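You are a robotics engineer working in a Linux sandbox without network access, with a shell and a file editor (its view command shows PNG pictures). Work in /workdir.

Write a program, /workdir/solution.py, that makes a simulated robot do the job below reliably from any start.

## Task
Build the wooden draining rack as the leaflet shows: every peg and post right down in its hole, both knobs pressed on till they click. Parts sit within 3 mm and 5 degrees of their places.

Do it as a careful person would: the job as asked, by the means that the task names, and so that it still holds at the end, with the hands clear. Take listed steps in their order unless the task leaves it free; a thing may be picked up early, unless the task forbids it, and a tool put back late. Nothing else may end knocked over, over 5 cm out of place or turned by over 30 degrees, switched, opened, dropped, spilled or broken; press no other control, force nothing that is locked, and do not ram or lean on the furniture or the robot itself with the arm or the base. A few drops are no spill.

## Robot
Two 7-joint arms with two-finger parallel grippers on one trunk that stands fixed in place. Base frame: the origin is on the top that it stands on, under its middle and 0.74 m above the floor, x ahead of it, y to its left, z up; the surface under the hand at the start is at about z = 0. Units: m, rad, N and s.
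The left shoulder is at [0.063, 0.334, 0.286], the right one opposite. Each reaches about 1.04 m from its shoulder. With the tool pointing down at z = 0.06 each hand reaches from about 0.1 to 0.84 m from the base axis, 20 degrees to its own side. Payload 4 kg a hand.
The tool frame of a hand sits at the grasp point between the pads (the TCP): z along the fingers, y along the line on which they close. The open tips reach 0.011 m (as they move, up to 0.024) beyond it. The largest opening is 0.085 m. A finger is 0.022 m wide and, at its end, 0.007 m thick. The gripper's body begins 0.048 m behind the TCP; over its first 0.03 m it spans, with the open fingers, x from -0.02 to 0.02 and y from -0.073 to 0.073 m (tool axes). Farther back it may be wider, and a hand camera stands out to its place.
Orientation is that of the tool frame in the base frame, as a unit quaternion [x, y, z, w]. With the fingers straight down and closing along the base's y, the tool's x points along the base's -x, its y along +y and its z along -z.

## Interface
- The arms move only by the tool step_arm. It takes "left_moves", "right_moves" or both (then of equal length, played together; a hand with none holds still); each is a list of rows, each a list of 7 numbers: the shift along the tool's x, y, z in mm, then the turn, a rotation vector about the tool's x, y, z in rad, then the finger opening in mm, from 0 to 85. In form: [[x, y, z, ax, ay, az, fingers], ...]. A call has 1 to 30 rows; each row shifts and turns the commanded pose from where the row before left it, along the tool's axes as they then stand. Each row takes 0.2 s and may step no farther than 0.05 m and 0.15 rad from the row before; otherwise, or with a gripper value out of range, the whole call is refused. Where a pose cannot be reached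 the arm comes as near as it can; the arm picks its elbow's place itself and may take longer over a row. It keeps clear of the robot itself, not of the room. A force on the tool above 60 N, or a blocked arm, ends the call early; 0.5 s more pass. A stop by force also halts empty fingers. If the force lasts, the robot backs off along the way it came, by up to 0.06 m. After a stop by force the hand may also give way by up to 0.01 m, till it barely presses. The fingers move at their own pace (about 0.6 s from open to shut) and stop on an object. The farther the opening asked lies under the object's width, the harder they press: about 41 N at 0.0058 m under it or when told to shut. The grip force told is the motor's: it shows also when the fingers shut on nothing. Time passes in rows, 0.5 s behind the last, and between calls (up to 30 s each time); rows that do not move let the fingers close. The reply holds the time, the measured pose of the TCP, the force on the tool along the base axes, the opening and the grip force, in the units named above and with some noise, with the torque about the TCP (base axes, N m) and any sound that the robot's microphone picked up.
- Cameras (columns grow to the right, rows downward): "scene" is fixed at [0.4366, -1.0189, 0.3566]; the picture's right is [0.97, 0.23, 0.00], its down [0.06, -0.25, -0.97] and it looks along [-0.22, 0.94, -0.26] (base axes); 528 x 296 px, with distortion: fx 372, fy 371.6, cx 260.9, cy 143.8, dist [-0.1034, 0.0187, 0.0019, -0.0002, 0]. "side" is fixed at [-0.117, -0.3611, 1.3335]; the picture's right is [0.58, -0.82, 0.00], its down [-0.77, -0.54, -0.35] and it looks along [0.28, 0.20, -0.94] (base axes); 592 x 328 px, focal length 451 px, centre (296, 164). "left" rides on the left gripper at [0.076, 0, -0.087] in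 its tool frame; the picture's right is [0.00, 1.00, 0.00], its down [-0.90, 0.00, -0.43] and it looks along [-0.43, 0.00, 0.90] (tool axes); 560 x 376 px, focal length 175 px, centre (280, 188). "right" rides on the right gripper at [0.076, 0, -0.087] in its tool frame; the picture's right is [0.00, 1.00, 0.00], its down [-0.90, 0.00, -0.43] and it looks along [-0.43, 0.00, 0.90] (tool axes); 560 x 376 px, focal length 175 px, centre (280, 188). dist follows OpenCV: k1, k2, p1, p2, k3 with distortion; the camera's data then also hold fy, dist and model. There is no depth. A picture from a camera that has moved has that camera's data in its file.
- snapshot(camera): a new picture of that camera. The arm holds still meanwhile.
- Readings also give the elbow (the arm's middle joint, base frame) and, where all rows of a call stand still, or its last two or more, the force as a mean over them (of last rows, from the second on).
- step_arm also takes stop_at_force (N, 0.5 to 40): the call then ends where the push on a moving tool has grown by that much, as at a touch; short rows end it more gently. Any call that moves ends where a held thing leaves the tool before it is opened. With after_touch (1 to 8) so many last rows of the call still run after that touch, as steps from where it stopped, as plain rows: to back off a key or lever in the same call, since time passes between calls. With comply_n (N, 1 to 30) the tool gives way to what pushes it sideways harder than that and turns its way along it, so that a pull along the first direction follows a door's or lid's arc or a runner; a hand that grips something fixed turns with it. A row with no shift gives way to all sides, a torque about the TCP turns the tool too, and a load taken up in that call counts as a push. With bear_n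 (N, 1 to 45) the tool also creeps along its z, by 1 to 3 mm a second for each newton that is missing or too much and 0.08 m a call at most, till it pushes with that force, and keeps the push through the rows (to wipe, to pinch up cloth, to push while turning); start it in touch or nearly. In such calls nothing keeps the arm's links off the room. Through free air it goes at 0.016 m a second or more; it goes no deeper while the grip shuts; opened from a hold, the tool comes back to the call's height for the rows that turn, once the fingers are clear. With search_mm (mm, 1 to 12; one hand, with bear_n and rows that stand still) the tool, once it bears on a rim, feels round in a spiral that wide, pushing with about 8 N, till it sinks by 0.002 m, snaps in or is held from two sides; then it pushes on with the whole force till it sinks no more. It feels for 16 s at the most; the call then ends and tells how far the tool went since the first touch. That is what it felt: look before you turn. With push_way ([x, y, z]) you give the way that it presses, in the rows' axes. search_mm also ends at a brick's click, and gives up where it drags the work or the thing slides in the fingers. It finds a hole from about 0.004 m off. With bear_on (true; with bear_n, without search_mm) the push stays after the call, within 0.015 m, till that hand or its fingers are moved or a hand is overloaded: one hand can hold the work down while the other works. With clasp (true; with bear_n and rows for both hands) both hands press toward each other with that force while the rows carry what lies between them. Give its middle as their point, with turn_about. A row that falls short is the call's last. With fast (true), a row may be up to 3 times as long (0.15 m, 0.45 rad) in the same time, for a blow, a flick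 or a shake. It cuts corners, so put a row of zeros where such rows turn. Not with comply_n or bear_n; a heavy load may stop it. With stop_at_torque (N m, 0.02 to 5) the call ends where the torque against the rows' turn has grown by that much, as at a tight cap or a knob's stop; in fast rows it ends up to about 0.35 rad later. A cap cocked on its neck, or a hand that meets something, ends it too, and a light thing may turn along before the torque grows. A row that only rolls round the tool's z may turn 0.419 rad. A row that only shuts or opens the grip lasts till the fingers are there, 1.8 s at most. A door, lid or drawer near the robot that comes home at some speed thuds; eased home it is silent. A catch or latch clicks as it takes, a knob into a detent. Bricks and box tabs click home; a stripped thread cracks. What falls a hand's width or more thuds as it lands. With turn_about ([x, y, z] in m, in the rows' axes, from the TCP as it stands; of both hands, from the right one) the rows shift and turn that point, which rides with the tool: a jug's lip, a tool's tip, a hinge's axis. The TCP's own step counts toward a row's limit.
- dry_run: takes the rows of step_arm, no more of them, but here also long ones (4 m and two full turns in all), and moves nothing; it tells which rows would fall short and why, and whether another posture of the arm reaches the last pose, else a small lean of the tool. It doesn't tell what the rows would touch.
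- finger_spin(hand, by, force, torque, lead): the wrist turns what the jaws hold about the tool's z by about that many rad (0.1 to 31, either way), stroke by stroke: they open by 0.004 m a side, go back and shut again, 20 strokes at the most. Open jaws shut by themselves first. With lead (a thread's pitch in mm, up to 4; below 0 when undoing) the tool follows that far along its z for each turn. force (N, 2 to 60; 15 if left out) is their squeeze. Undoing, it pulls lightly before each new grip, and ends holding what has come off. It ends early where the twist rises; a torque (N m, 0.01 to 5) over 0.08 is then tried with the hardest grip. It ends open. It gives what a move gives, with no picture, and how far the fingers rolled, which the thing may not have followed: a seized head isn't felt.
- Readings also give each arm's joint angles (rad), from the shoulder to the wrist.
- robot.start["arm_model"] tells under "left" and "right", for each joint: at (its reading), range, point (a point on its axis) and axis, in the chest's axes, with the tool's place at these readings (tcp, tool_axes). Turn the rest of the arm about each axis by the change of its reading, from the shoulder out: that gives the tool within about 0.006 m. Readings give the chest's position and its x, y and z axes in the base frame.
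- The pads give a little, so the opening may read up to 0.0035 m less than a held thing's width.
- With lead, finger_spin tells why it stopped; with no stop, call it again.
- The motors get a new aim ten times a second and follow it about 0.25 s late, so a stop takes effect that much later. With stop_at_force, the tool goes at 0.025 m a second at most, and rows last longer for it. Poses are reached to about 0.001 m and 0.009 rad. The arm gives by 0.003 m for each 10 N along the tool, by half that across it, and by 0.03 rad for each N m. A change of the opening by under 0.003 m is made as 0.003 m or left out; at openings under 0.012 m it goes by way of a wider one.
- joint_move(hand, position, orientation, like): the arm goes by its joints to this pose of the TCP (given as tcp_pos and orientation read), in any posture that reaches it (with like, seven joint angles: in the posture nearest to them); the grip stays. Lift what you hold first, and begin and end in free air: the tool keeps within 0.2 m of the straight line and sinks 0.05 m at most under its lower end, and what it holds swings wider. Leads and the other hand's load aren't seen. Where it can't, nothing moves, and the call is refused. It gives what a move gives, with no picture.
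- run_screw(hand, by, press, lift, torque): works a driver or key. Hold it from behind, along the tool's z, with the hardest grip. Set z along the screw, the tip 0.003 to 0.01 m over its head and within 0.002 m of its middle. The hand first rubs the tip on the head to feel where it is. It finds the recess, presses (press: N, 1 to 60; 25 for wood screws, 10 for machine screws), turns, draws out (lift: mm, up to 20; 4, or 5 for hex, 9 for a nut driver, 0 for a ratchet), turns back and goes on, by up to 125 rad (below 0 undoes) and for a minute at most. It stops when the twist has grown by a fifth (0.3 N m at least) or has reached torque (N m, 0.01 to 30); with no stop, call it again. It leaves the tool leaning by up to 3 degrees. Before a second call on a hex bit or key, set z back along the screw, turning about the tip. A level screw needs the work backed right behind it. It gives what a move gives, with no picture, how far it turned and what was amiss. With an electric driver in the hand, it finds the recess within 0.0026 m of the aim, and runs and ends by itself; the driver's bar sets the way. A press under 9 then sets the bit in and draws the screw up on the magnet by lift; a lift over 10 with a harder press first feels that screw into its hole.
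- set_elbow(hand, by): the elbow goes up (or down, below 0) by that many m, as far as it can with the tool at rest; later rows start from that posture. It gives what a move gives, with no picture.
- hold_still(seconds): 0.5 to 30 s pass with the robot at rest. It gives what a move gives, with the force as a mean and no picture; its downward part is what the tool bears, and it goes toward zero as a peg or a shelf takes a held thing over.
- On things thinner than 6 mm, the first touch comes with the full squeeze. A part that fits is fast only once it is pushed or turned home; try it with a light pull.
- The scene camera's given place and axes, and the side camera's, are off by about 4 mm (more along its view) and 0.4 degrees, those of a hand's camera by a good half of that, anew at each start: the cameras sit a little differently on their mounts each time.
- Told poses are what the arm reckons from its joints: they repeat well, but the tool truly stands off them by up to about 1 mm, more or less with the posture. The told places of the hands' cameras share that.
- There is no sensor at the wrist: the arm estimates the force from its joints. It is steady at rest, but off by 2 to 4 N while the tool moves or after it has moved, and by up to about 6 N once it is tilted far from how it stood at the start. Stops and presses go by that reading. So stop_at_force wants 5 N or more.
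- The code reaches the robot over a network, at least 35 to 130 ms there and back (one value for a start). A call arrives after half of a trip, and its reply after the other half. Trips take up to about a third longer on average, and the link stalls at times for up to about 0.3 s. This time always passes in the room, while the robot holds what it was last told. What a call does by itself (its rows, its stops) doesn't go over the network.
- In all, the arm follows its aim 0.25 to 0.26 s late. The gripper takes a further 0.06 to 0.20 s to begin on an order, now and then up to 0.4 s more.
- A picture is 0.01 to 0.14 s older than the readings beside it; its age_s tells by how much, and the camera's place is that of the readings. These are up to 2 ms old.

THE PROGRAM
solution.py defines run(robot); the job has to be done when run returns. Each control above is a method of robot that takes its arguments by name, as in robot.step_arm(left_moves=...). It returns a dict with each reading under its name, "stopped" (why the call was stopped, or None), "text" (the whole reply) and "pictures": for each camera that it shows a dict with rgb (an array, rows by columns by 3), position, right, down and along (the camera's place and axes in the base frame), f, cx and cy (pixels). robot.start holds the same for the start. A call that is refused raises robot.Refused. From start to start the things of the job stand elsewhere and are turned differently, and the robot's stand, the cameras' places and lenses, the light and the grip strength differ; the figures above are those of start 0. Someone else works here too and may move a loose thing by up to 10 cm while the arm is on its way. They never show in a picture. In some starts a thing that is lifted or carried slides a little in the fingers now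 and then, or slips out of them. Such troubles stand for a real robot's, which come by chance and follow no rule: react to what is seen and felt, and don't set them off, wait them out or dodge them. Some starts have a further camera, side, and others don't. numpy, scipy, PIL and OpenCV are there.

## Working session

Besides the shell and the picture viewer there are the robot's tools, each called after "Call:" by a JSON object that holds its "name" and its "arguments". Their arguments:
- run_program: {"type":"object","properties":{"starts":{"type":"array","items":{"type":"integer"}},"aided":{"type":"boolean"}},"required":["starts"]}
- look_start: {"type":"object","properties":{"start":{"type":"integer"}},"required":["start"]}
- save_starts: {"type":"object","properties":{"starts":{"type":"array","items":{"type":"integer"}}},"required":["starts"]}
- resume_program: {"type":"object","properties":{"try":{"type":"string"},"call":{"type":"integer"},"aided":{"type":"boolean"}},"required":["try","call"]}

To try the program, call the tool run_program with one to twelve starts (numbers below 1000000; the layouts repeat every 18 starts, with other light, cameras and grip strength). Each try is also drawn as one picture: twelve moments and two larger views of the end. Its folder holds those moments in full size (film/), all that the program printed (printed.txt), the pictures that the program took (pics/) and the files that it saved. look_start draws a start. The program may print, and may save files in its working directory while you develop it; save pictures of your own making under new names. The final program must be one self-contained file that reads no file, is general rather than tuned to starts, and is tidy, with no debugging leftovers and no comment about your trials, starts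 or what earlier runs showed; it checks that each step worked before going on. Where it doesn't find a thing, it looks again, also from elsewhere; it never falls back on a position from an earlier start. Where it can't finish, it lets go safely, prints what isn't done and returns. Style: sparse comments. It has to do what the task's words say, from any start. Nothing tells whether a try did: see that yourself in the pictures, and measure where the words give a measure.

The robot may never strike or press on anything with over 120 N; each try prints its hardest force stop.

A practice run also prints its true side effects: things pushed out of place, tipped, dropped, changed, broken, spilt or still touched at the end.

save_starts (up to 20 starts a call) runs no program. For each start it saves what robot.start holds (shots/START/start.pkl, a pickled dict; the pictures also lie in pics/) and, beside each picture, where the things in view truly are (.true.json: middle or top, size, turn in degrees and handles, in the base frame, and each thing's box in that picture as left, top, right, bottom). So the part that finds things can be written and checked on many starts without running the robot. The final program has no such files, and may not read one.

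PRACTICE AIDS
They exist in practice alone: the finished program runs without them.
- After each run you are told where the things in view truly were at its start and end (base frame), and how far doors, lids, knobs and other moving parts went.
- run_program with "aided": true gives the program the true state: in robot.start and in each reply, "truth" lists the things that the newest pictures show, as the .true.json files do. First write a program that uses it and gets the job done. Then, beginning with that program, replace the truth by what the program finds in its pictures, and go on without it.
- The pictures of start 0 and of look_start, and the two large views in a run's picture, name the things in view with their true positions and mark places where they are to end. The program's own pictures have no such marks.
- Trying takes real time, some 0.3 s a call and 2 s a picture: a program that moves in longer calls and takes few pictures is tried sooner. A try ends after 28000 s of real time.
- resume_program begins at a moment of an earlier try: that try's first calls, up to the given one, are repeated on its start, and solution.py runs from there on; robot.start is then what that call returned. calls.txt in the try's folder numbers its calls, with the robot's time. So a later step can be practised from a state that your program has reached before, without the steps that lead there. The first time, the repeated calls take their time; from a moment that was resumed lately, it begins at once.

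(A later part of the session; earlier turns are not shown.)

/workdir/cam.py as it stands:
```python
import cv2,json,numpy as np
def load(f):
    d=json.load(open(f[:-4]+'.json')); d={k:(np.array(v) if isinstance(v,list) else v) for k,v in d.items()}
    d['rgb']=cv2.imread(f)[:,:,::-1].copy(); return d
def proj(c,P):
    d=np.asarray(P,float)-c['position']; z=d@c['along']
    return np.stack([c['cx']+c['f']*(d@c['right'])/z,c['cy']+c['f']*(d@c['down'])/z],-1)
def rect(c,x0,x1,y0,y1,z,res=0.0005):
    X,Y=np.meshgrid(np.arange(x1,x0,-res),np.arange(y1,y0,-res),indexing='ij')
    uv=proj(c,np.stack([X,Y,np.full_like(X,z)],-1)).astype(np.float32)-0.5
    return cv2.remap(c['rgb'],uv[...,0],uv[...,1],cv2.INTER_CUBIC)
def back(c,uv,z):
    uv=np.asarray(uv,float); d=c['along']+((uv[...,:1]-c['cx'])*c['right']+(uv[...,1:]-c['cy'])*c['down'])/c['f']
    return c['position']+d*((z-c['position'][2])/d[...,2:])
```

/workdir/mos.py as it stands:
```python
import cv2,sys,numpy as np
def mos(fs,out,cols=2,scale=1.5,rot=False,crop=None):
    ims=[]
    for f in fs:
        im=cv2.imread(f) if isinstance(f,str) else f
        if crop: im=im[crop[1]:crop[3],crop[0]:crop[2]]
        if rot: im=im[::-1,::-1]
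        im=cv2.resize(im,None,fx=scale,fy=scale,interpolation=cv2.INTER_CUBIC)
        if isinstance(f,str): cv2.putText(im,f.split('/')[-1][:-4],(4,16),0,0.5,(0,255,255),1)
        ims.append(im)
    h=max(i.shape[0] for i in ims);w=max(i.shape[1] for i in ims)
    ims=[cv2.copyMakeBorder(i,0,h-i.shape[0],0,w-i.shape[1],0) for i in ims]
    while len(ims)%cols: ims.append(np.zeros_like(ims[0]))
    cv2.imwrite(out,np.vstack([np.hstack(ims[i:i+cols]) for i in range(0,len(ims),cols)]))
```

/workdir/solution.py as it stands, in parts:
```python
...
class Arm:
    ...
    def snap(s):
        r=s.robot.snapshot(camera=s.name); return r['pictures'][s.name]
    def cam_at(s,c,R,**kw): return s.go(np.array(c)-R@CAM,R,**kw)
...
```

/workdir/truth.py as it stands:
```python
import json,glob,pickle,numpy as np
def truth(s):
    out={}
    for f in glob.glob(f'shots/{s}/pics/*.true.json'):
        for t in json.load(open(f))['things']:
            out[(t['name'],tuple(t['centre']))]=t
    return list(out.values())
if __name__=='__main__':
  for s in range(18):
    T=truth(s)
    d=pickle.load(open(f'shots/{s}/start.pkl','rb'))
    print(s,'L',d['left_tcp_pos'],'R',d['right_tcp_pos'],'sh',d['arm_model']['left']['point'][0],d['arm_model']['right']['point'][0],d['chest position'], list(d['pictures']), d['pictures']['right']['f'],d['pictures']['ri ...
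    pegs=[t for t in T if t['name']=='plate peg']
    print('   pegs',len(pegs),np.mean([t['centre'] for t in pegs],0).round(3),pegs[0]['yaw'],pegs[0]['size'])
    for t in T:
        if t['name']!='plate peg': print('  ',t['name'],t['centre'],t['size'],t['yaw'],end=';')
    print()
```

View /workdir/viz/a.png

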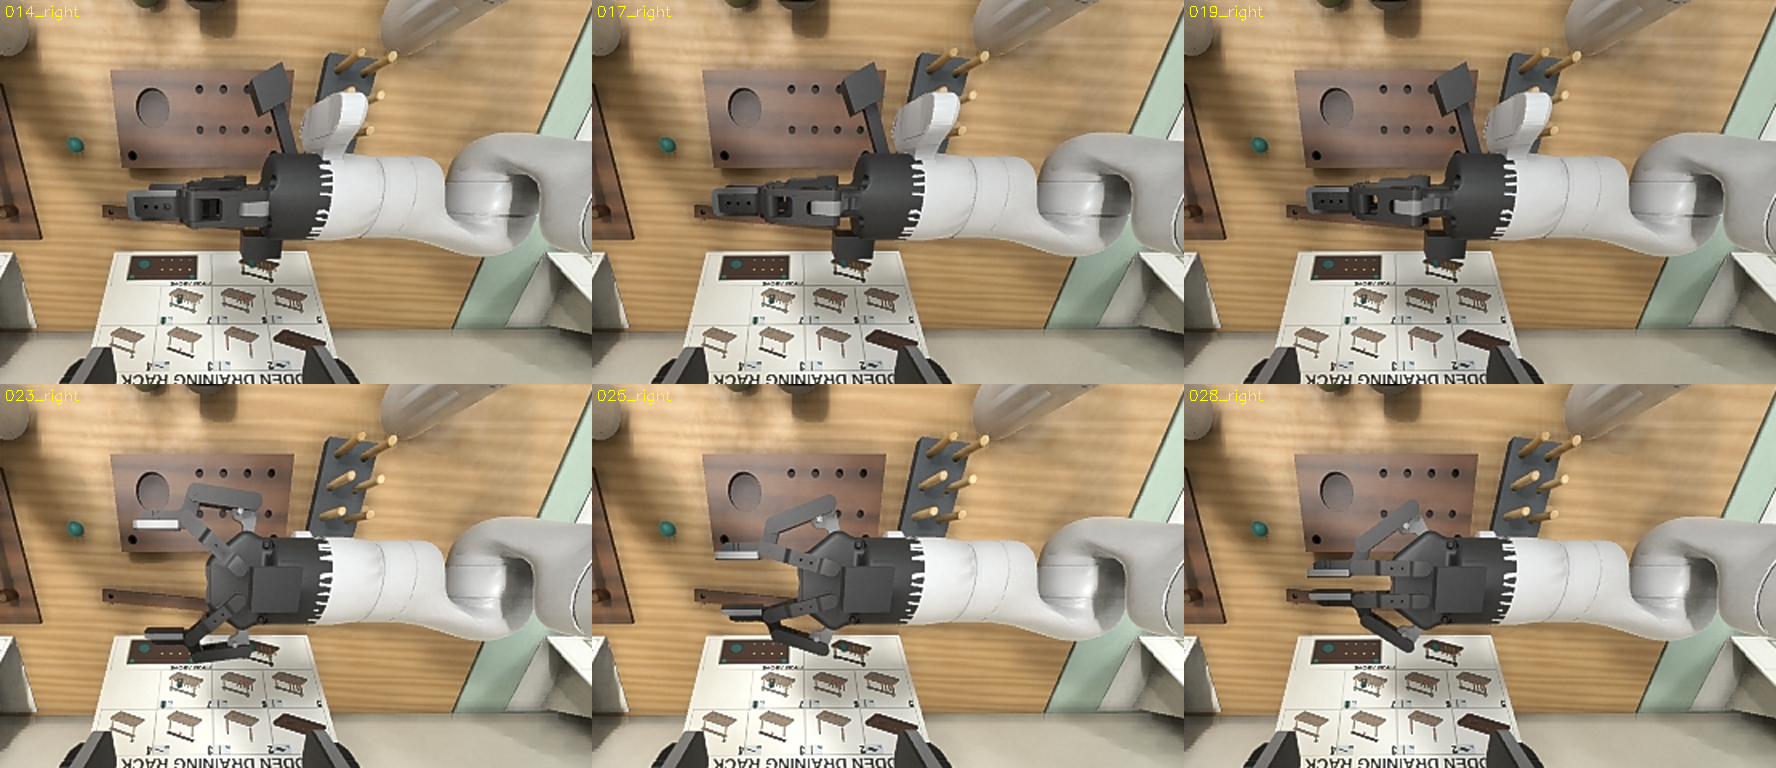

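```bash
cd /workdir; python3 -c "
from cam import *
from mos import mos
ims=[]
for i in (14,19,23,28):
    c=load('runs/004_start5/pics/%03d_right.png'%i)
    c['position']=c['position']+np.array([0,0,0.005])
    im=rect(c,0.18,0.42,-0.09,0.31,0.33,0.0005)[:,:,::-1].copy()
    for k in range(-2,19):
        x=int((0.31-(-0.05+k*0.02))/0.0005); cv2.line(im,(x,0),(x,480),(0,255,0) if k==0 else (0,200,255),1); cv2.putText(im,str(k*20),(x+1,12),0,0.35,(255,0,0),1)
    for k in range(-6,7):
        y=int((0.42-(0.3+k*0.02))/0.0005); cv2.line(im,(0,y),(800,y),(0,255,0) if k==0 else (0,200,255),1); cv2.putText(im,str(k*20),(1,y-2),0,0.35,(255,0,0),1)
    ims.append(im)
mos(ims,'viz/a.png',2,1.1)
"
```

```text
(no output)
```

View /workdir/viz/a.png

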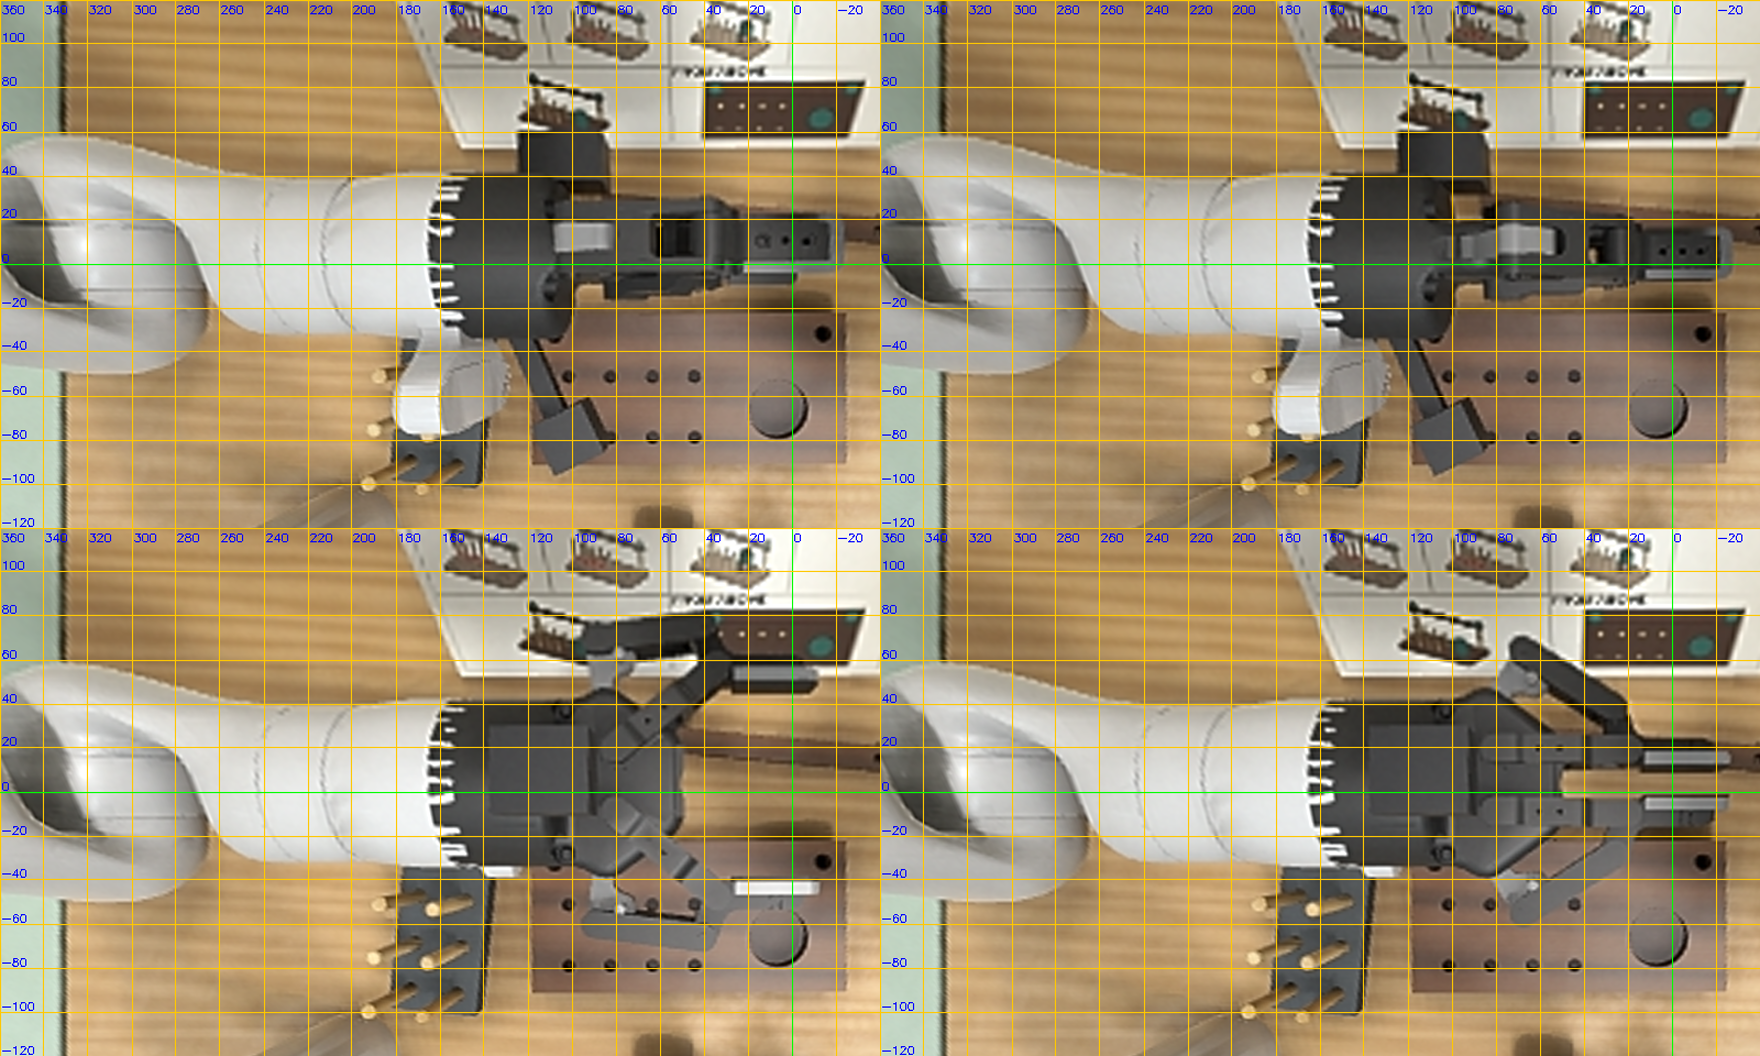

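```bash
cd /workdir
cat > core0.py <<'E'
import numpy as np, cv2, json, pickle, time
from scipy.spatial.transform import Rotation as Rot
CAM=np.array([0.076,0,-0.087])
def frame(psi,tilt=0.0):
    c,s,ct,st=np.cos(psi),np.sin(psi),np.cos(tilt),np.sin(tilt)
    return np.array([[c*ct,s,-c*st],[s*ct,-c,-s*st],[-st,0,-ct]])
def wrap(a): return (a+np.pi)%(2*np.pi)-np.pi
class Arm:
    def __init__(s,robot,name):
        s.robot,s.name=robot,name; s.side=1 if name=='left' else -1
        s.sh=np.array([0.06,0.33*s.side,0.286]); s.take(robot.start); s.sync(); s.g=85
    def take(s,r):
        n=s.name; s.r=r; s.mp=np.array(r[n+'_tcp_pos']); s.mR=Rot.from_quat(r[n+'_orientation']).as_matrix()
        s.F=np.array(r[n+'_wrist_force']); s.gap=r[n+'_finger_gap']; s.q=np.array(r[n+'_joint angles'])
    def bearing(s,p): return np.arctan2(p[1]-s.sh[1],p[0]-s.sh[0])
    def sync(s):
        s.p,s.R=s.mp.copy(),s.mR.copy()
        near=s.bearing(s.p-0.31*s.R[:,2])-s.side*s.q[6]
        s.psi=near+wrap(np.arctan2(s.R[0,1],-s.R[1,1])-near); s.tilt=np.arctan2(-s.R[2,0],-s.R[2,2])
    def go(s,p=None,psi=None,tilt=None,g=None,step=0.045,pad=0,polar=False,text=False,**kw):
        p=s.p if p is None else np.array(p,float); psi=s.psi if psi is None else psi; tilt=s.tilt if tilt is None else tilt; g=s.g if g is None else g
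        n=int(max(1,np.ceil(np.linalg.norm(p-s.p)*(1.5 if polar else 1)/step),np.ceil(np.hypot(psi-s.psi,tilt-s.tilt)/0.13)))
        rows=[];pc,Rc=s.p,s.R
        b0,b1=s.bearing(s.p),s.bearing(p);r0,r1=np.hypot(*(s.p-s.sh)[:2]),np.hypot(*(p-s.sh)[:2])
        for i in range(1,n+1):
            t=i/n; pn=s.p+(p-s.p)*t
            if polar:
                b=b0+(b1-b0)*t;pn[:2]=s.sh[:2]+(r0+(r1-r0)*t)*np.array([np.cos(b),np.sin(b)])
            Rn=frame(s.psi+(psi-s.psi)*t,s.tilt+(tilt-s.tilt)*t)
            rows.append([float(v) for v in [*(Rc.T@(pn-pc)*1000),*Rot.from_matrix(Rc.T@Rn).as_rotvec(),g]]); pc,Rc=pn,Rn
        rows+=[[0,0,0,0,0,0,g]]*pad
        for i in range(0,len(rows),30):
            r=s.robot.step_arm(**{s.name+'_moves':rows[i:i+30]},**kw)
            if r['stopped']: break
        s.take(r); s.p,s.R,s.g,s.psi,s.tilt=p,Rc,g,psi,tilt
        err=s.mp-p
        print(s.name,'t=%.1f'%r['clock'],'to',p.round(4),'%.2f %.2f'%(psi,tilt),'err',(err*1000).round(1),Rot.from_matrix(s.mR@Rc.T).as_rotvec().round(3),'F',s.F,'gap',s.gap,r[s.name+'_gripper_force'],'q',s.q.round(2),r['stopped'] or '')
        ex=[l for l in r['text'].split('\n') if not l.startswith(('left_','right_','chest','clock','truth'))]
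        if ex: print('    ',ex)
        if r['stopped'] or np.linalg.norm(err)>0.004 or kw.get('bear_n'): s.sync()
        return r
    def posture(s,p,psi):
        p=np.array(p,float);b=s.bearing(p)
        like=[-s.side*b,0.1,0,1.6,0,1.4,-s.side*(psi-b)]
        r=s.robot.joint_move(hand=s.name,position=p.tolist(),orientation=Rot.from_matrix(frame(psi)).as_quat().tolist(),like=[float(v) for v in like])
        s.take(r); s.p,s.R,s.psi,s.tilt=p,frame(psi),psi,0.0
        print(s.name,'posture t=%.1f'%r['clock'],s.mp,s.q)
    def snap(s):
        r=s.robot.snapshot(camera=s.name); s.take(r); return r['pictures'][s.name]
E
cat > exp3.py <<'E'
def run(robot):
    A=Arm(robot,'right'); L=Arm(robot,'left')
    print(A.q,A.psi,L.q,L.psi)
    T={t['name']:t for t in robot.start['truth']}
    for H in (A,L):
        H.go([H.p[0],H.p[1],0.38])
    for H in (A,L):
        p=np.array([0.33,0.36*H.side,0.38])
        psi=H.bearing(p)+np.clip(H.psi-H.bearing(H.p),-2.2,2.2)
        H.go(p,psi,polar=True)
        r=robot.set_elbow(hand=H.name,by=0.3); H.take(r); print(H.q,[l for l in r['text'].split('\n') if not l.startswith(('left_','right_','chest','clock','truth'))])
    L.go([0.18,0.64,0.40],1.2,polar=True)
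    b=np.array(T['rack base']['centre']) if 'rack base' in T else np.array([0.25,-0.05,0])
    for H in (A,L):
        s=H.side
        H.go([0.30,0.42*s,0.36],0.0,0.15,polar=True); H.snap()
        H.go([0.30,0.15*s,0.36],0.0,0.15,polar=True); H.snap()
        H.go([0.30,0.02*s,0.36],-s*np.pi/2,0.0,polar=True); H.snap()
        H.go([0.33,0.22*s,0.36],-s*np.pi*0.95,0.0,polar=True); H.snap()
        c=np.array([max(b[0],0.22),b[1],0.22]); be=H.bearing(c)
        H.go([c[0],c[1],0.36],be-s*2.0,0.0,polar=True)
        for d in (2.0,0.0,-2.0):
            H.go(c,be-s*d); H.snap()
        H.go([c[0],c[1],0.36])
        H.go([0.18,0.64*s,0.40],1.2*s,polar=True)
E
cat core0.py exp3.py > solution.py
```

```text
(no output)
```

Call:
{"name": "run_program", "arguments": {"starts": [18,23,25,30], "aided": true}}

```text
start 18: the program crashed; ended at 20 s after 9 calls; force stops 0; side effects: none; picture: runs/006_start18/film.png
truly, at the start (base frame, m): rack base middle [0.276, -0.2, 0.015], turned -68.0 degrees; plate peg middle [0.143, 0.074, 0.056], turned -106.0 degrees; plate peg middle [0.155, 0.118, 0.056], turned -106.0 degrees; plate peg middle [0.186, 0.062, 0.056], turned -106.0 degrees; plate peg middle [0.198, 0.106, 0.056], turned -106.0 degrees; plate peg middle [0.23, 0.05, 0.056], turned -106.0 degrees; plate peg middle [0.242, 0.094, 0.056], turned -106.0 degrees; plate peg middle [0.273, 0.038, 0.056], turned -106.0 degrees; plate peg middle [0.285, 0.082, 0.056], turned -106.0 degrees; rail post middle [0.316, 0.026, 0.089], turned -106.0 degrees; rail post middle [0.329, 0.07, 0.089], turned -106.0 degrees; cloth rail middle [0.446, -0.182, 0.007], turned 85.0 degrees; cutlery pot middle [0.342, -0.429, 0.048], turned -92.0 degrees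; rail knob middle [0.132, -0.431, 0.013], turned -11.0 degrees; rail knob middle [0.13, -0.506, 0.013], turned -84.0 degrees; rack leaflet middle [0.588, -0.194, 0.133], turned -91.0 degrees
truly, at the end (base frame, m): rack base middle [0.276, -0.2, 0.015], turned -68.0 degrees; plate peg middle [0.143, 0.074, 0.056], turned -106.0 degrees; plate peg middle [0.155, 0.118, 0.056], turned -106.0 degrees; plate peg middle [0.186, 0.062, 0.056], turned -106.0 degrees; plate peg middle [0.198, 0.106, 0.056], turned -106.0 degrees; plate peg middle [0.23, 0.05, 0.056], turned -106.0 degrees; plate peg middle [0.242, 0.094, 0.056], turned -106.0 degrees; plate peg middle [0.273, 0.038, 0.056], turned -106.0 degrees; plate peg middle [0.285, 0.082, 0.056], turned -106.0 degrees; rail post middle [0.316, 0.026, 0.089], turned -106.0 degrees; rail post middle [0.329, 0.07, 0.089], turned -106.0 degrees; cloth rail middle [0.446, -0.182, 0.007], turned 85.0 degrees; cutlery pot middle [0.342, -0.429, 0.048], turned -92.0 degrees; rail knob middle [0.132, -0.431, 0.013], turned -11.0 degrees; rail knob middle [0.13, -0.506, 0.013], turned -84.0 degrees; swivel spout middle [0.361, -0.59, 0.057], turned 180.0 degrees
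ight t=1.0 to [ 0.4667 -0.542   0.38  ] -3.14 0.00 err [-0.1 -0.1  0. ] [-0.002  0.    -0.   ] F [-0.3 -1.2 -1.1] gap 0.0853 0.0 q [-0.07  0.38  0.66  1.21 -0.23  1.62 -2.46] 
     ["right joints allow a turn about the tool's z of: [0.698, -5.934]"]
left t=2.1 to [ 0.543  -0.0212  0.38  ] -3.14 0.00 err [-0.4 -0.2  0.4] [-0.002 -0.002 -0.   ] F [-2.1 -0.1 -0.6] gap 0.0853 0.1 q [ 0.6   0.81 -0.15  0.4   0.11  1.93  2.48] 
     ["left joints allow a turn about the tool's z of: [0.524, -5.76]"]
right t=4.3 to [ 0.33 -0.36  0.38] -2.31 0.00 err [-0.6  0.2 -0.4] [-0.003 -0.006  0.003] F [ 0.4 -1.6 -0.3] gap 0.0853 0.0 q [ 0.32 -0.13  0.37  1.74  0.04  1.52 -2.26] 
     ["right joints allow a turn about the tool's z of: [0.698, -6.283]"]
[ 0.314 -0.122  0.372  1.733  0.044  1.52  -2.258] ['right hand out of reach, approached as far as the arm can: row 1']
left t=8.7 to [0.33 0.36 0.38] -2.09 0.00 err [-0.9 -0.3  0.1] [-0.003 -0.002  0.004] F [ 0.1  1.8 -0.5] gap 0.0853 0.0 q [-0.03 -0.11  0.08  1.72  0.    1.52  2.19] 
     ["left joints allow a turn about the tool's z of: [0.873, -5.236]"]
[-0.03  -0.103  0.077  1.721  0.007  1.524  2.192] ['left hand out of reach, approached as far as the arm can: row 1']
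left t=15.3 to [0.18 0.64 0.4 ] 1.20 0.00 err [-0.3 -0.1  0.5] [-0.001  0.002  0.003] F [-1.6  0.6  0. ] gap 0.0853 0.0 q [-0.63  0.03  0.61  1.53 -0.02  1.59  0.03] 
     ["left joints allow a turn about the tool's z of: [2.967, -2.967]"]
right t=19.4 to [ 0.3  -0.42  0.36] 0.00 0.15 err [ 0.2  0.2 -0.1] [0.002 0.002 0.006] F [ 0.3  0.8 -0.5] gap 0.0853 0.0 q [ 0.38 -0.06  0.66  1.74  0.07  1.59  0.27] 
     ["right joints allow a turn about the tool's z of: [3.316, -2.793]"]
Traceback (most recent call last):
  File "solution.py", line 65, in run
    H.go([0.30,0.42*s,0.36],0.0,0.15,polar=True); H.snap()
                                                  ~~~~~~^^
  File "solution.py", line 49, in snap
    r=s.robot.snapshot(camera=s.name); s.take(r); return r['pictures'][s.name]
                                       ~~~~~~^^^
  File "solution.py", line 13, in take
    n=s.name; s.r=r; s.mp=np.array(r[n+'_tcp_pos']); s.mR=Rot.from_quat(r[n+'_orientation']).as_matrix()
                                   ~^^^^^^^^^^^^^^
KeyError: 'right_tcp_pos'

start 23: the program crashed; ended at 16 s after 9 calls; force stops 0; side effects: none; picture: runs/006_start23/film.png
truly, at the start (base frame, m): rack base middle [0.203, -0.006, 0.015], turned -90.0 degrees; plate peg middle [0.129, 0.218, 0.056], turned -96.0 degrees; plate peg middle [0.134, 0.263, 0.056], turned -96.0 degrees; plate peg middle [0.174, 0.213, 0.056], turned -96.0 degrees; plate peg middle [0.179, 0.258, 0.056], turned -96.0 degrees; plate peg middle [0.219, 0.209, 0.056], turned -96.0 degrees; plate peg middle [0.223, 0.253, 0.056], turned -96.0 degrees; plate peg middle [0.264, 0.204, 0.056], turned -96.0 degrees; plate peg middle [0.268, 0.249, 0.056], turned -96.0 degrees; rail post middle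 [0.308, 0.199, 0.089], turned -96.0 degrees; rail post middle [0.313, 0.244, 0.089], turned -96.0 degrees; cloth rail middle [0.368, -0.065, 0.007], turned 84.0 degrees; cutlery pot middle [0.019, -0.094, 0.048], turned 105.0 degrees; rail knob middle [0.237, -0.241, 0.013], turned 124.0 degrees; rail knob middle [0.018, -0.241, 0.013], turned -47.0 degrees; rack leaflet middle [0.537, 0.01, 0.133], turned -90.0 degrees
truly, at the end (base frame, m): rack base middle [0.203, -0.006, 0.015], turned -90.0 degrees; plate peg middle [0.129, 0.218, 0.056], turned -96.0 degrees; plate peg middle [0.134, 0.263, 0.056], turned -96.0 degrees; plate peg middle [0.174, 0.213, 0.056], turned -96.0 degrees; plate peg middle [0.179, 0.258, 0.056], turned -96.0 degrees; plate peg middle [0.219, 0.209, 0.056], turned -96.0 degrees; plate peg middle [0.223, 0.253, 0.056], turned -96.0 degrees; plate peg middle [0.264, 0.204, 0.056], turned -96.0 degrees; plate peg middle [0.268, 0.249, 0.056], turned -96.0 degrees; rail post middle [0.308, 0.199, 0.089], turned -96.0 degrees; rail post middle [0.313, 0.244, 0.089], turned -96.0 degrees; cloth rail middle [0.368, -0.065, 0.007], turned 84.0 degrees; cutlery pot middle [0.019, -0.094, 0.048], turned 105.0 degrees; rail knob middle [0.237, -0.241, 0.013], turned 124.0 degrees; rail knob middle [0.018, -0.241, 0.013], turned -47.0 degrees; swivel spout middle [0.262, -0.39, 0.057], turned -180.0 degrees
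9231322
right t=0.8 to [ 0.3762 -0.0057  0.38  ] 3.14 0.00 err [ 0.  -0.4 -0.5] [0.002 0.    0.   ] F [-0.6  0.8 -1.3] gap 0.0853 0.0 q [ 0.81  0.33  0.02  1.22 -0.01  1.59  2.35] 
     ["right joints allow a turn about the tool's z of: [6.109, -0.698]"]
left t=1.7 to [0.5228 0.5173 0.38  ] 3.14 0.00 err [ 0.  -0.2  0.3] [ 0.002 -0.002  0.   ] F [-0.3 -1.  -0.7] gap 0.0853 0.1 q [ 0.03  0.51  0.8   1.06 -0.36  1.7  -2.49] 
     ["left joints allow a turn about the tool's z of: [5.934, -0.698]"]
right t=4.7 to [ 0.33 -0.36  0.38] 2.09 0.00 err [-0.2 -1.2  0.8] [0.003 0.003 0.003] F [ 0.4  0.1 -1.6] gap 0.0853 0.0 q [ 0.28 -0.12  0.35  1.73  0.04  1.53  2.15] 
     ["right joints allow a turn about the tool's z of: [5.236, -0.873]"]
[ 0.283 -0.115  0.344  1.724  0.04   1.529  2.154] ['right hand out of reach, approached as far as the arm can: row 1']
left t=7.9 to [0.33 0.36 0.38] 2.31 0.00 err [ 0.1 -0.1  0.1] [ 0.003 -0.006 -0.005] F [ 0.4  0.5 -1. ] gap 0.0853 0.1 q [ 0.5  -0.14  0.52  1.74  0.07  1.52 -2.29] 
     ["left joints allow a turn about the tool's z of: [6.283, -0.698]"]
[ 0.501 -0.136  0.527  1.735  0.068  1.524 -2.29 ] ['left hand out of reach, approached as far as the arm can: row 1']
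left t=11.6 to [0.18 0.64 0.4 ] 1.20 0.00 err [ 0.2  0.  -0.1] [-0.001 -0.    -0.003] F [ 1.3 -2.2 -0.7] gap 0.0853 0.0 q [ 0.65 -0.35  1.42  1.54  0.35  1.65 -0.41] 
     ["left joints allow a turn about the tool's z of: [4.014, -2.967]"]
right t=15.7 to [ 0.3  -0.42  0.36] 0.00 0.15 err [ 0.1 -0.3  0.4] [-0.004  0.002  0.   ] F [-0.9  1.3 -0.3] gap 0.0853 0.0 q [ 0.02 -0.04  0.31  1.74  0.06  1.59  0.29] 
     ["right joints allow a turn about the tool's z of: [3.316, -2.793]"]
Traceback (most recent call last):
  File "solution.py", line 65, in run
    H.go([0.30,0.42*s,0.36],0.0,0.15,polar=True); H.snap()
                                                  ~~~~~~^^
  File "solution.py", line 49, in snap
    r=s.robot.snapshot(camera=s.name); s.take(r); return r['pictures'][s.name]
                                       ~~~~~~^^^
  File "solution.py", line 13, in take
    n=s.name; s.r=r; s.mp=np.array(r[n+'_tcp_pos']); s.mR=Rot.from_quat(r[n+'_orientation']).as_matrix()
                                   ~^^^^^^^^^^^^^^
KeyError: 'right_tcp_pos'

start 25: the program crashed; ended at 21 s after 9 calls; force stops 0; side effects: none; picture: runs/006_start25/film.png
truly, at the start (base frame, m): rack base middle [0.142, -0.168, 0.015], turned 8.0 degrees; plate peg middle [0.173, 0.084, 0.056], turned -129.0 degrees; plate peg middle [0.202, 0.119, 0.056], turned -129.0 degrees; plate peg middle [0.208, 0.056, 0.056], turned -129.0 degrees; plate peg middle [0.236, 0.091, 0.056], turned -129.0 degrees; plate peg middle [0.243, 0.028, 0.056], turned -129.0 degrees; plate peg middle [0.271, 0.063, 0.056], turned -129.0 degrees; plate peg middle [0.278, 0.0, 0.056], turned -129.0 degrees; plate peg middle [0.306, 0.035, 0.056], turned -129.0 degrees; rail post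 middle [0.313, -0.029, 0.089], turned -129.0 degrees; rail post middle [0.341, 0.006, 0.089], turned -129.0 degrees; cloth rail middle [0.392, -0.242, 0.007], turned -83.0 degrees; cutlery pot middle [0.291, -0.407, 0.048], turned 179.0 degrees; rail knob middle [0.163, -0.293, 0.013], turned -88.0 degrees; rail knob middle [0.073, -0.42, 0.013], turned -2.0 degrees; swivel spout middle [0.312, -0.54, 0.057], turned -180.0 degrees
truly, at the end (base frame, m): rack base middle [0.142, -0.168, 0.015], turned 8.0 degrees; plate peg middle [0.173, 0.084, 0.056], turned -129.0 degrees; plate peg middle [0.202, 0.119, 0.056], turned -129.0 degrees; plate peg middle [0.208, 0.056, 0.056], turned -129.0 degrees; plate peg middle [0.236, 0.091, 0.056], turned -129.0 degrees; plate peg middle [0.243, 0.028, 0.056], turned -129.0 degrees; plate peg middle [0.271, 0.063, 0.056], turned -129.0 degrees; plate peg middle [0.278, 0.0, 0.056], turned -129.0 degrees; plate peg middle [0.306, 0.035, 0.056], turned -129.0 degrees; rail post middle [0.313, -0.029, 0.089], turned -129.0 degrees; rail post middle [0.341, 0.006, 0.089], turned -129.0 degrees; cloth rail middle [0.392, -0.242, 0.007], turned -83.0 degrees; cutlery pot middle [0.291, -0.407, 0.048], turned 179.0 degrees; rail knob middle [0.163, -0.293, 0.013], turned -88.0 degrees; rail knob middle [0.073, -0.42, 0.013], turned -2.0 degrees; swivel spout middle [0.312, -0.54, 0.057], turned -180.0 degrees
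=1.2 to [ 0.3979 -0.3705  0.38  ] 3.14 0.00 err [ 0.   0.  -0.4] [-0.     0.     0.002] F [-1.2  0.5 -0.1] gap 0.0852 0.0 q [ 1.91 -0.63  1.24  1.59  0.6   1.74  2.52] 
     ["right joints allow a turn about the tool's z of: [6.283, -0.873]"]
left t=2.0 to [ 0.3735 -0.0452  0.38  ] -3.14 -0.00 err [-0.3 -0.3  0.7] [ 0.    -0.002 -0.   ] F [-0.3  1.5 -0.7] gap 0.0852 0.1 q [ 0.92  0.43  0.08  1.08 -0.03  1.64  2.29] 
     ["left joints allow a turn about the tool's z of: [0.873, -5.934]"]
right t=4.4 to [ 0.33 -0.36  0.38] 2.09 0.00 err [ 0.   0.2 -0.5] [-0.    -0.002 -0.004] F [ 0.4 -0.4  0.8] gap 0.0852 0.1 q [ 1.38 -0.38  1.03  1.75  0.33  1.6   1.71] 
     ["right joints allow a turn about the tool's z of: [5.236, -2.094]"]
[ 0.316 -0.12   0.37   1.731  0.044  1.522  2.14 ] ['right hand out of reach, approached as far as the arm can: row 1']
left t=10.6 to [0.33 0.36 0.38] -2.09 -0.00 err [-0.9  0.3  0.1] [-0.004 -0.005 -0.001] F [ 2.6 -1.4  2. ] gap 0.0852 0.1 q [ 0.42 -0.13  0.46  1.74  0.06  1.52  2.13] 
     ["left joints allow a turn about the tool's z of: [2.094, -5.236]"]
[ 0.422 -0.127  0.461  1.731  0.058  1.525  2.122] ['left hand out of reach, approached as far as the arm can: row 1']
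left t=17.2 to [0.18 0.64 0.4 ] 1.20 -0.00 err [-1.1 -0.7  1.5] [ 0.003 -0.001  0.003] F [ 1.2 -0.8  0.2] gap 0.0852 0.0 q [-0.3   0.03  0.96  1.54 -0.02  1.58  0.05] 
     ["left joints allow a turn about the tool's z of: [2.967, -4.014]"]
right t=21.2 to [ 0.3  -0.42  0.36] 0.00 0.15 err [-0.3  0.2 -0.2] [-0.004  0.     0.   ] F [-1.1  1.6  0.2] gap 0.0852 0.0 q [ 0.04 -0.04  0.33  1.74  0.06  1.58  0.28] 
     ["right joints allow a turn about the tool's z of: [3.316, -2.793]"]
Traceback (most recent call last):
  File "solution.py", line 65, in run
    H.go([0.30,0.42*s,0.36],0.0,0.15,polar=True); H.snap()
                                                  ~~~~~~^^
  File "solution.py", line 49, in snap
    r=s.robot.snapshot(camera=s.name); s.take(r); return r['pictures'][s.name]
                                       ~~~~~~^^^
  File "solution.py", line 13, in take
    n=s.name; s.r=r; s.mp=np.array(r[n+'_tcp_pos']); s.mR=Rot.from_quat(r[n+'_orientation']).as_matrix()
                                   ~^^^^^^^^^^^^^^
KeyError: 'right_tcp_pos'

start 30: the program crashed; ended at 17 s after 9 calls; force stops 0; side effects: none; picture: runs/006_start30/film.png
truly, at the start (base frame, m): rack base middle [0.246, 0.111, 0.015], turned 87.0 degrees; plate peg middle [0.18, 0.361, 0.056], turned -95.0 degrees; plate peg middle [0.183, 0.406, 0.056], turned -95.0 degrees; plate peg middle [0.224, 0.357, 0.056], turned -95.0 degrees; plate peg middle [0.228, 0.402, 0.056], turned -95.0 degrees; plate peg middle [0.269, 0.353, 0.056], turned -95.0 degrees; plate peg middle [0.273, 0.398, 0.056], turned -95.0 degrees; plate peg middle [0.314, 0.35, 0.056], turned -95.0 degrees; plate peg middle [0.318, 0.395, 0.056], turned -95.0 degrees; rail post middle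 [0.359, 0.346, 0.089], turned -95.0 degrees; rail post middle [0.363, 0.391, 0.089], turned -95.0 degrees; cloth rail middle [0.388, 0.155, 0.007], turned -91.0 degrees; cutlery pot middle [0.113, -0.102, 0.048], turned 136.0 degrees; rail knob middle [0.36, -0.136, 0.013], turned 40.0 degrees; rail knob middle [0.268, -0.204, 0.013], turned -104.0 degrees; rack leaflet middle [0.591, 0.18, 0.133], turned -91.0 degrees
truly, at the end (base frame, m): rack base middle [0.246, 0.111, 0.015], turned 87.0 degrees; plate peg middle [0.18, 0.361, 0.056], turned -95.0 degrees; plate peg middle [0.183, 0.406, 0.056], turned -95.0 degrees; plate peg middle [0.224, 0.357, 0.056], turned -95.0 degrees; plate peg middle [0.228, 0.402, 0.056], turned -95.0 degrees; plate peg middle [0.269, 0.353, 0.056], turned -95.0 degrees; plate peg middle [0.273, 0.398, 0.056], turned -95.0 degrees; plate peg middle [0.314, 0.35, 0.056], turned -95.0 degrees; plate peg middle [0.318, 0.395, 0.056], turned -95.0 degrees; rail post middle [0.359, 0.346, 0.089], turned -95.0 degrees; rail post middle [0.363, 0.391, 0.089], turned -95.0 degrees; cloth rail middle [0.388, 0.155, 0.007], turned -91.0 degrees; cutlery pot middle [0.113, -0.102, 0.048], turned 136.0 degrees; rail knob middle [0.36, -0.136, 0.013], turned 40.0 degrees; rail knob middle [0.268, -0.204, 0.013], turned -104.0 degrees; swivel spout middle [0.361, -0.29, 0.057], turned 180.0 degrees
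2923127
right t=1.0 to [0.3716 0.0595 0.38  ] 3.14 -0.00 err [-0.6  0.1  0.3] [ 0.002 -0.     0.   ] F [ 0.4  0.8 -1.1] gap 0.0852 0.0 q [ 0.89  0.46 -0.01  1.03  0.    1.65  2.24] 
     ["right joints allow a turn about the tool's z of: [5.76, -0.873]"]
left t=1.9 to [0.4342 0.5607 0.38  ] 3.14 0.00 err [-0.4 -0.1  0.2] [ 0.002  0.    -0.   ] F [-1.4 -0.7  1.1] gap 0.0852 0.1 q [-0.04  0.35  0.78  1.28 -0.24  1.61 -2.36] 
     ["left joints allow a turn about the tool's z of: [5.76, -1.222]"]
right t=5.5 to [ 0.33 -0.36  0.38] 2.09 -0.00 err [-0.3 -0.3  0.2] [ 0.003 -0.002  0.001] F [0.3 1.8 0.1] gap 0.0852 0.1 q [ 0.29 -0.12  0.36  1.73  0.04  1.52  2.15] 
     ["right joints allow a turn about the tool's z of: [5.236, -0.873]"]
[ 0.295 -0.119  0.354  1.73   0.04   1.524  2.145] ['right hand out of reach, approached as far as the arm can: row 1']
left t=8.7 to [0.33 0.36 0.38] 2.31 0.00 err [-0.9 -0.5  0.7] [ 0.004 -0.006 -0.001] F [-0.9 -0.4  1. ] gap 0.0852 0.1 q [ 0.4  -0.13  0.44  1.74  0.06  1.52 -2.28] 
     ["left joints allow a turn about the tool's z of: [6.283, -0.698]"]
[ 0.401 -0.129  0.44   1.733  0.058  1.524 -2.278] ['left hand out of reach, approached as far as the arm can: row 1']
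left t=12.5 to [0.18 0.64 0.4 ] 1.20 0.00 err [-0.2  0.6 -0.4] [-0.005 -0.003 -0.002] F [-0.3 -0.9  0.1] gap 0.0852 0.1 q [ 0.65 -0.36  1.42  1.54  0.35  1.65 -0.41] 
     ["left joints allow a turn about the tool's z of: [4.014, -2.967]"]
right t=16.6 to [ 0.3  -0.42  0.36] 0.00 0.15 err [-0.1  0.1  0.4] [ 0.002  0.    -0.002] F [ 0.1 -0.2  0. ] gap 0.0852 0.1 q [ 0.02 -0.04  0.32  1.74  0.05  1.59  0.29] 
     ["right joints allow a turn about the tool's z of: [3.316, -2.793]"]
Traceback (most recent call last):
  File "solution.py", line 65, in run
    H.go([0.30,0.42*s,0.36],0.0,0.15,polar=True); H.snap()
                                                  ~~~~~~^^
  File "solution.py", line 49, in snap
    r=s.robot.snapshot(camera=s.name); s.take(r); return r['pictures'][s.name]
                                       ~~~~~~^^^
  File "solution.py", line 13, in take
    n=s.name; s.r=r; s.mp=np.array(r[n+'_tcp_pos']); s.mR=Rot.from_quat(r[n+'_orientation']).as_matrix()
                                   ~^^^^^^^^^^^^^^
KeyError: 'right_tcp_pos'
```

```bash
cd /workdir; ls runs; cut -c1-220 runs/*_start18/printed.txt
```

```text
002_start5
003_start5
004_start5
006_start18
006_start23
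006_start25
006_start30
[-0.052  0.398  0.653  1.414 -0.241  1.408 -2.435] -3.141594653589793 [ 0.569  0.744 -0.152  0.794  0.103  1.609  2.464] -3.1415926535897927
right t=1.0 to [ 0.4667 -0.542   0.38  ] -3.14 0.00 err [-0.1 -0.1  0. ] [-0.002  0.    -0.   ] F [-0.3 -1.2 -1.1] gap 0.0853 0.0 q [-0.07  0.38  0.66  1.21 -0.23  1.62 -2.46] 
     ["right joints allow a turn about the tool's z of: [0.698, -5.934]"]
left t=2.1 to [ 0.543  -0.0212  0.38  ] -3.14 0.00 err [-0.4 -0.2  0.4] [-0.002 -0.002 -0.   ] F [-2.1 -0.1 -0.6] gap 0.0853 0.1 q [ 0.6   0.81 -0.15  0.4   0.11  1.93  2.48] 
     ["left joints allow a turn about the tool's z of: [0.524, -5.76]"]
right t=4.3 to [ 0.33 -0.36  0.38] -2.31 0.00 err [-0.6  0.2 -0.4] [-0.003 -0.006  0.003] F [ 0.4 -1.6 -0.3] gap 0.0853 0.0 q [ 0.32 -0.13  0.37  1.74  0.04  1.52 -2.26] 
     ["right joints allow a turn about the tool's z of: [0.698, -6.283]"]
[ 0.314 -0.122  0.372  1.733  0.044  1.52  -2.258] ['right hand out of reach, approached as far as the arm can: row 1']
left t=8.7 to [0.33 0.36 0.38] -2.09 0.00 err [-0.9 -0.3  0.1] [-0.003 -0.002  0.004] F [ 0.1  1.8 -0.5] gap 0.0853 0.0 q [-0.03 -0.11  0.08  1.72  0.    1.52  2.19] 
     ["left joints allow a turn about the tool's z of: [0.873, -5.236]"]
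[-0.03  -0.103  0.077  1.721  0.007  1.524  2.192] ['left hand out of reach, approached as far as the arm can: row 1']
left t=15.3 to [0.18 0.64 0.4 ] 1.20 0.00 err [-0.3 -0.1  0.5] [-0.001  0.002  0.003] F [-1.6  0.6  0. ] gap 0.0853 0.0 q [-0.63  0.03  0.61  1.53 -0.02  1.59  0.03] 
     ["left joints allow a turn about the tool's z of: [2.967, -2.967]"]
right t=19.4 to [ 0.3  -0.42  0.36] 0.00 0.15 err [ 0.2  0.2 -0.1] [0.002 0.002 0.006] F [ 0.3  0.8 -0.5] gap 0.0853 0.0 q [ 0.38 -0.06  0.66  1.74  0.07  1.59  0.27] 
     ["right joints allow a turn about the tool's z of: [3.316, -2.793]"]
Traceback (most recent call last):
  File "solution.py", line 65, in run
    H.go([0.30,0.42*s,0.36],0.0,0.15,polar=True); H.snap()
                                                  ~~~~~~^^
  File "solution.py", line 49, in snap
    r=s.robot.snapshot(camera=s.name); s.take(r); return r['pictures'][s.name]
                                       ~~~~~~^^^
  File "solution.py", line 13, in take
    n=s.name; s.r=r; s.mp=np.array(r[n+'_tcp_pos']); s.mR=Rot.from_quat(r[n+'_orientation']).as_matrix()
                                   ~^^^^^^^^^^^^^^
KeyError: 'right_tcp_pos'
```

```bash
cd /workdir; python3 - <<'E'
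s=open('core0.py').read()
s=s.replace("r=s.robot.snapshot(camera=s.name); s.take(r); return","r=s.robot.snapshot(camera=s.name); return")
s=s.replace("CAM=","LOG=open('log.txt','w')\ndef print(*a): LOG.write(' '.join(map(str,a))+'\\n'); LOG.flush()\nCAM=",1)
s=s.replace("'clock','truth'))]","'clock','truth','left joints','right joints'))]")
open('core0.py','w').write(s)
s=open('exp3.py').read()
s=s.replace("    T={t","    pickle.dump(robot.start['truth'],open('truth.pkl','wb'))\n    T={t")
open('exp3.py','w').write(s)
E
cat core0.py exp3.py > solution.py
```

```text
(no output)
```

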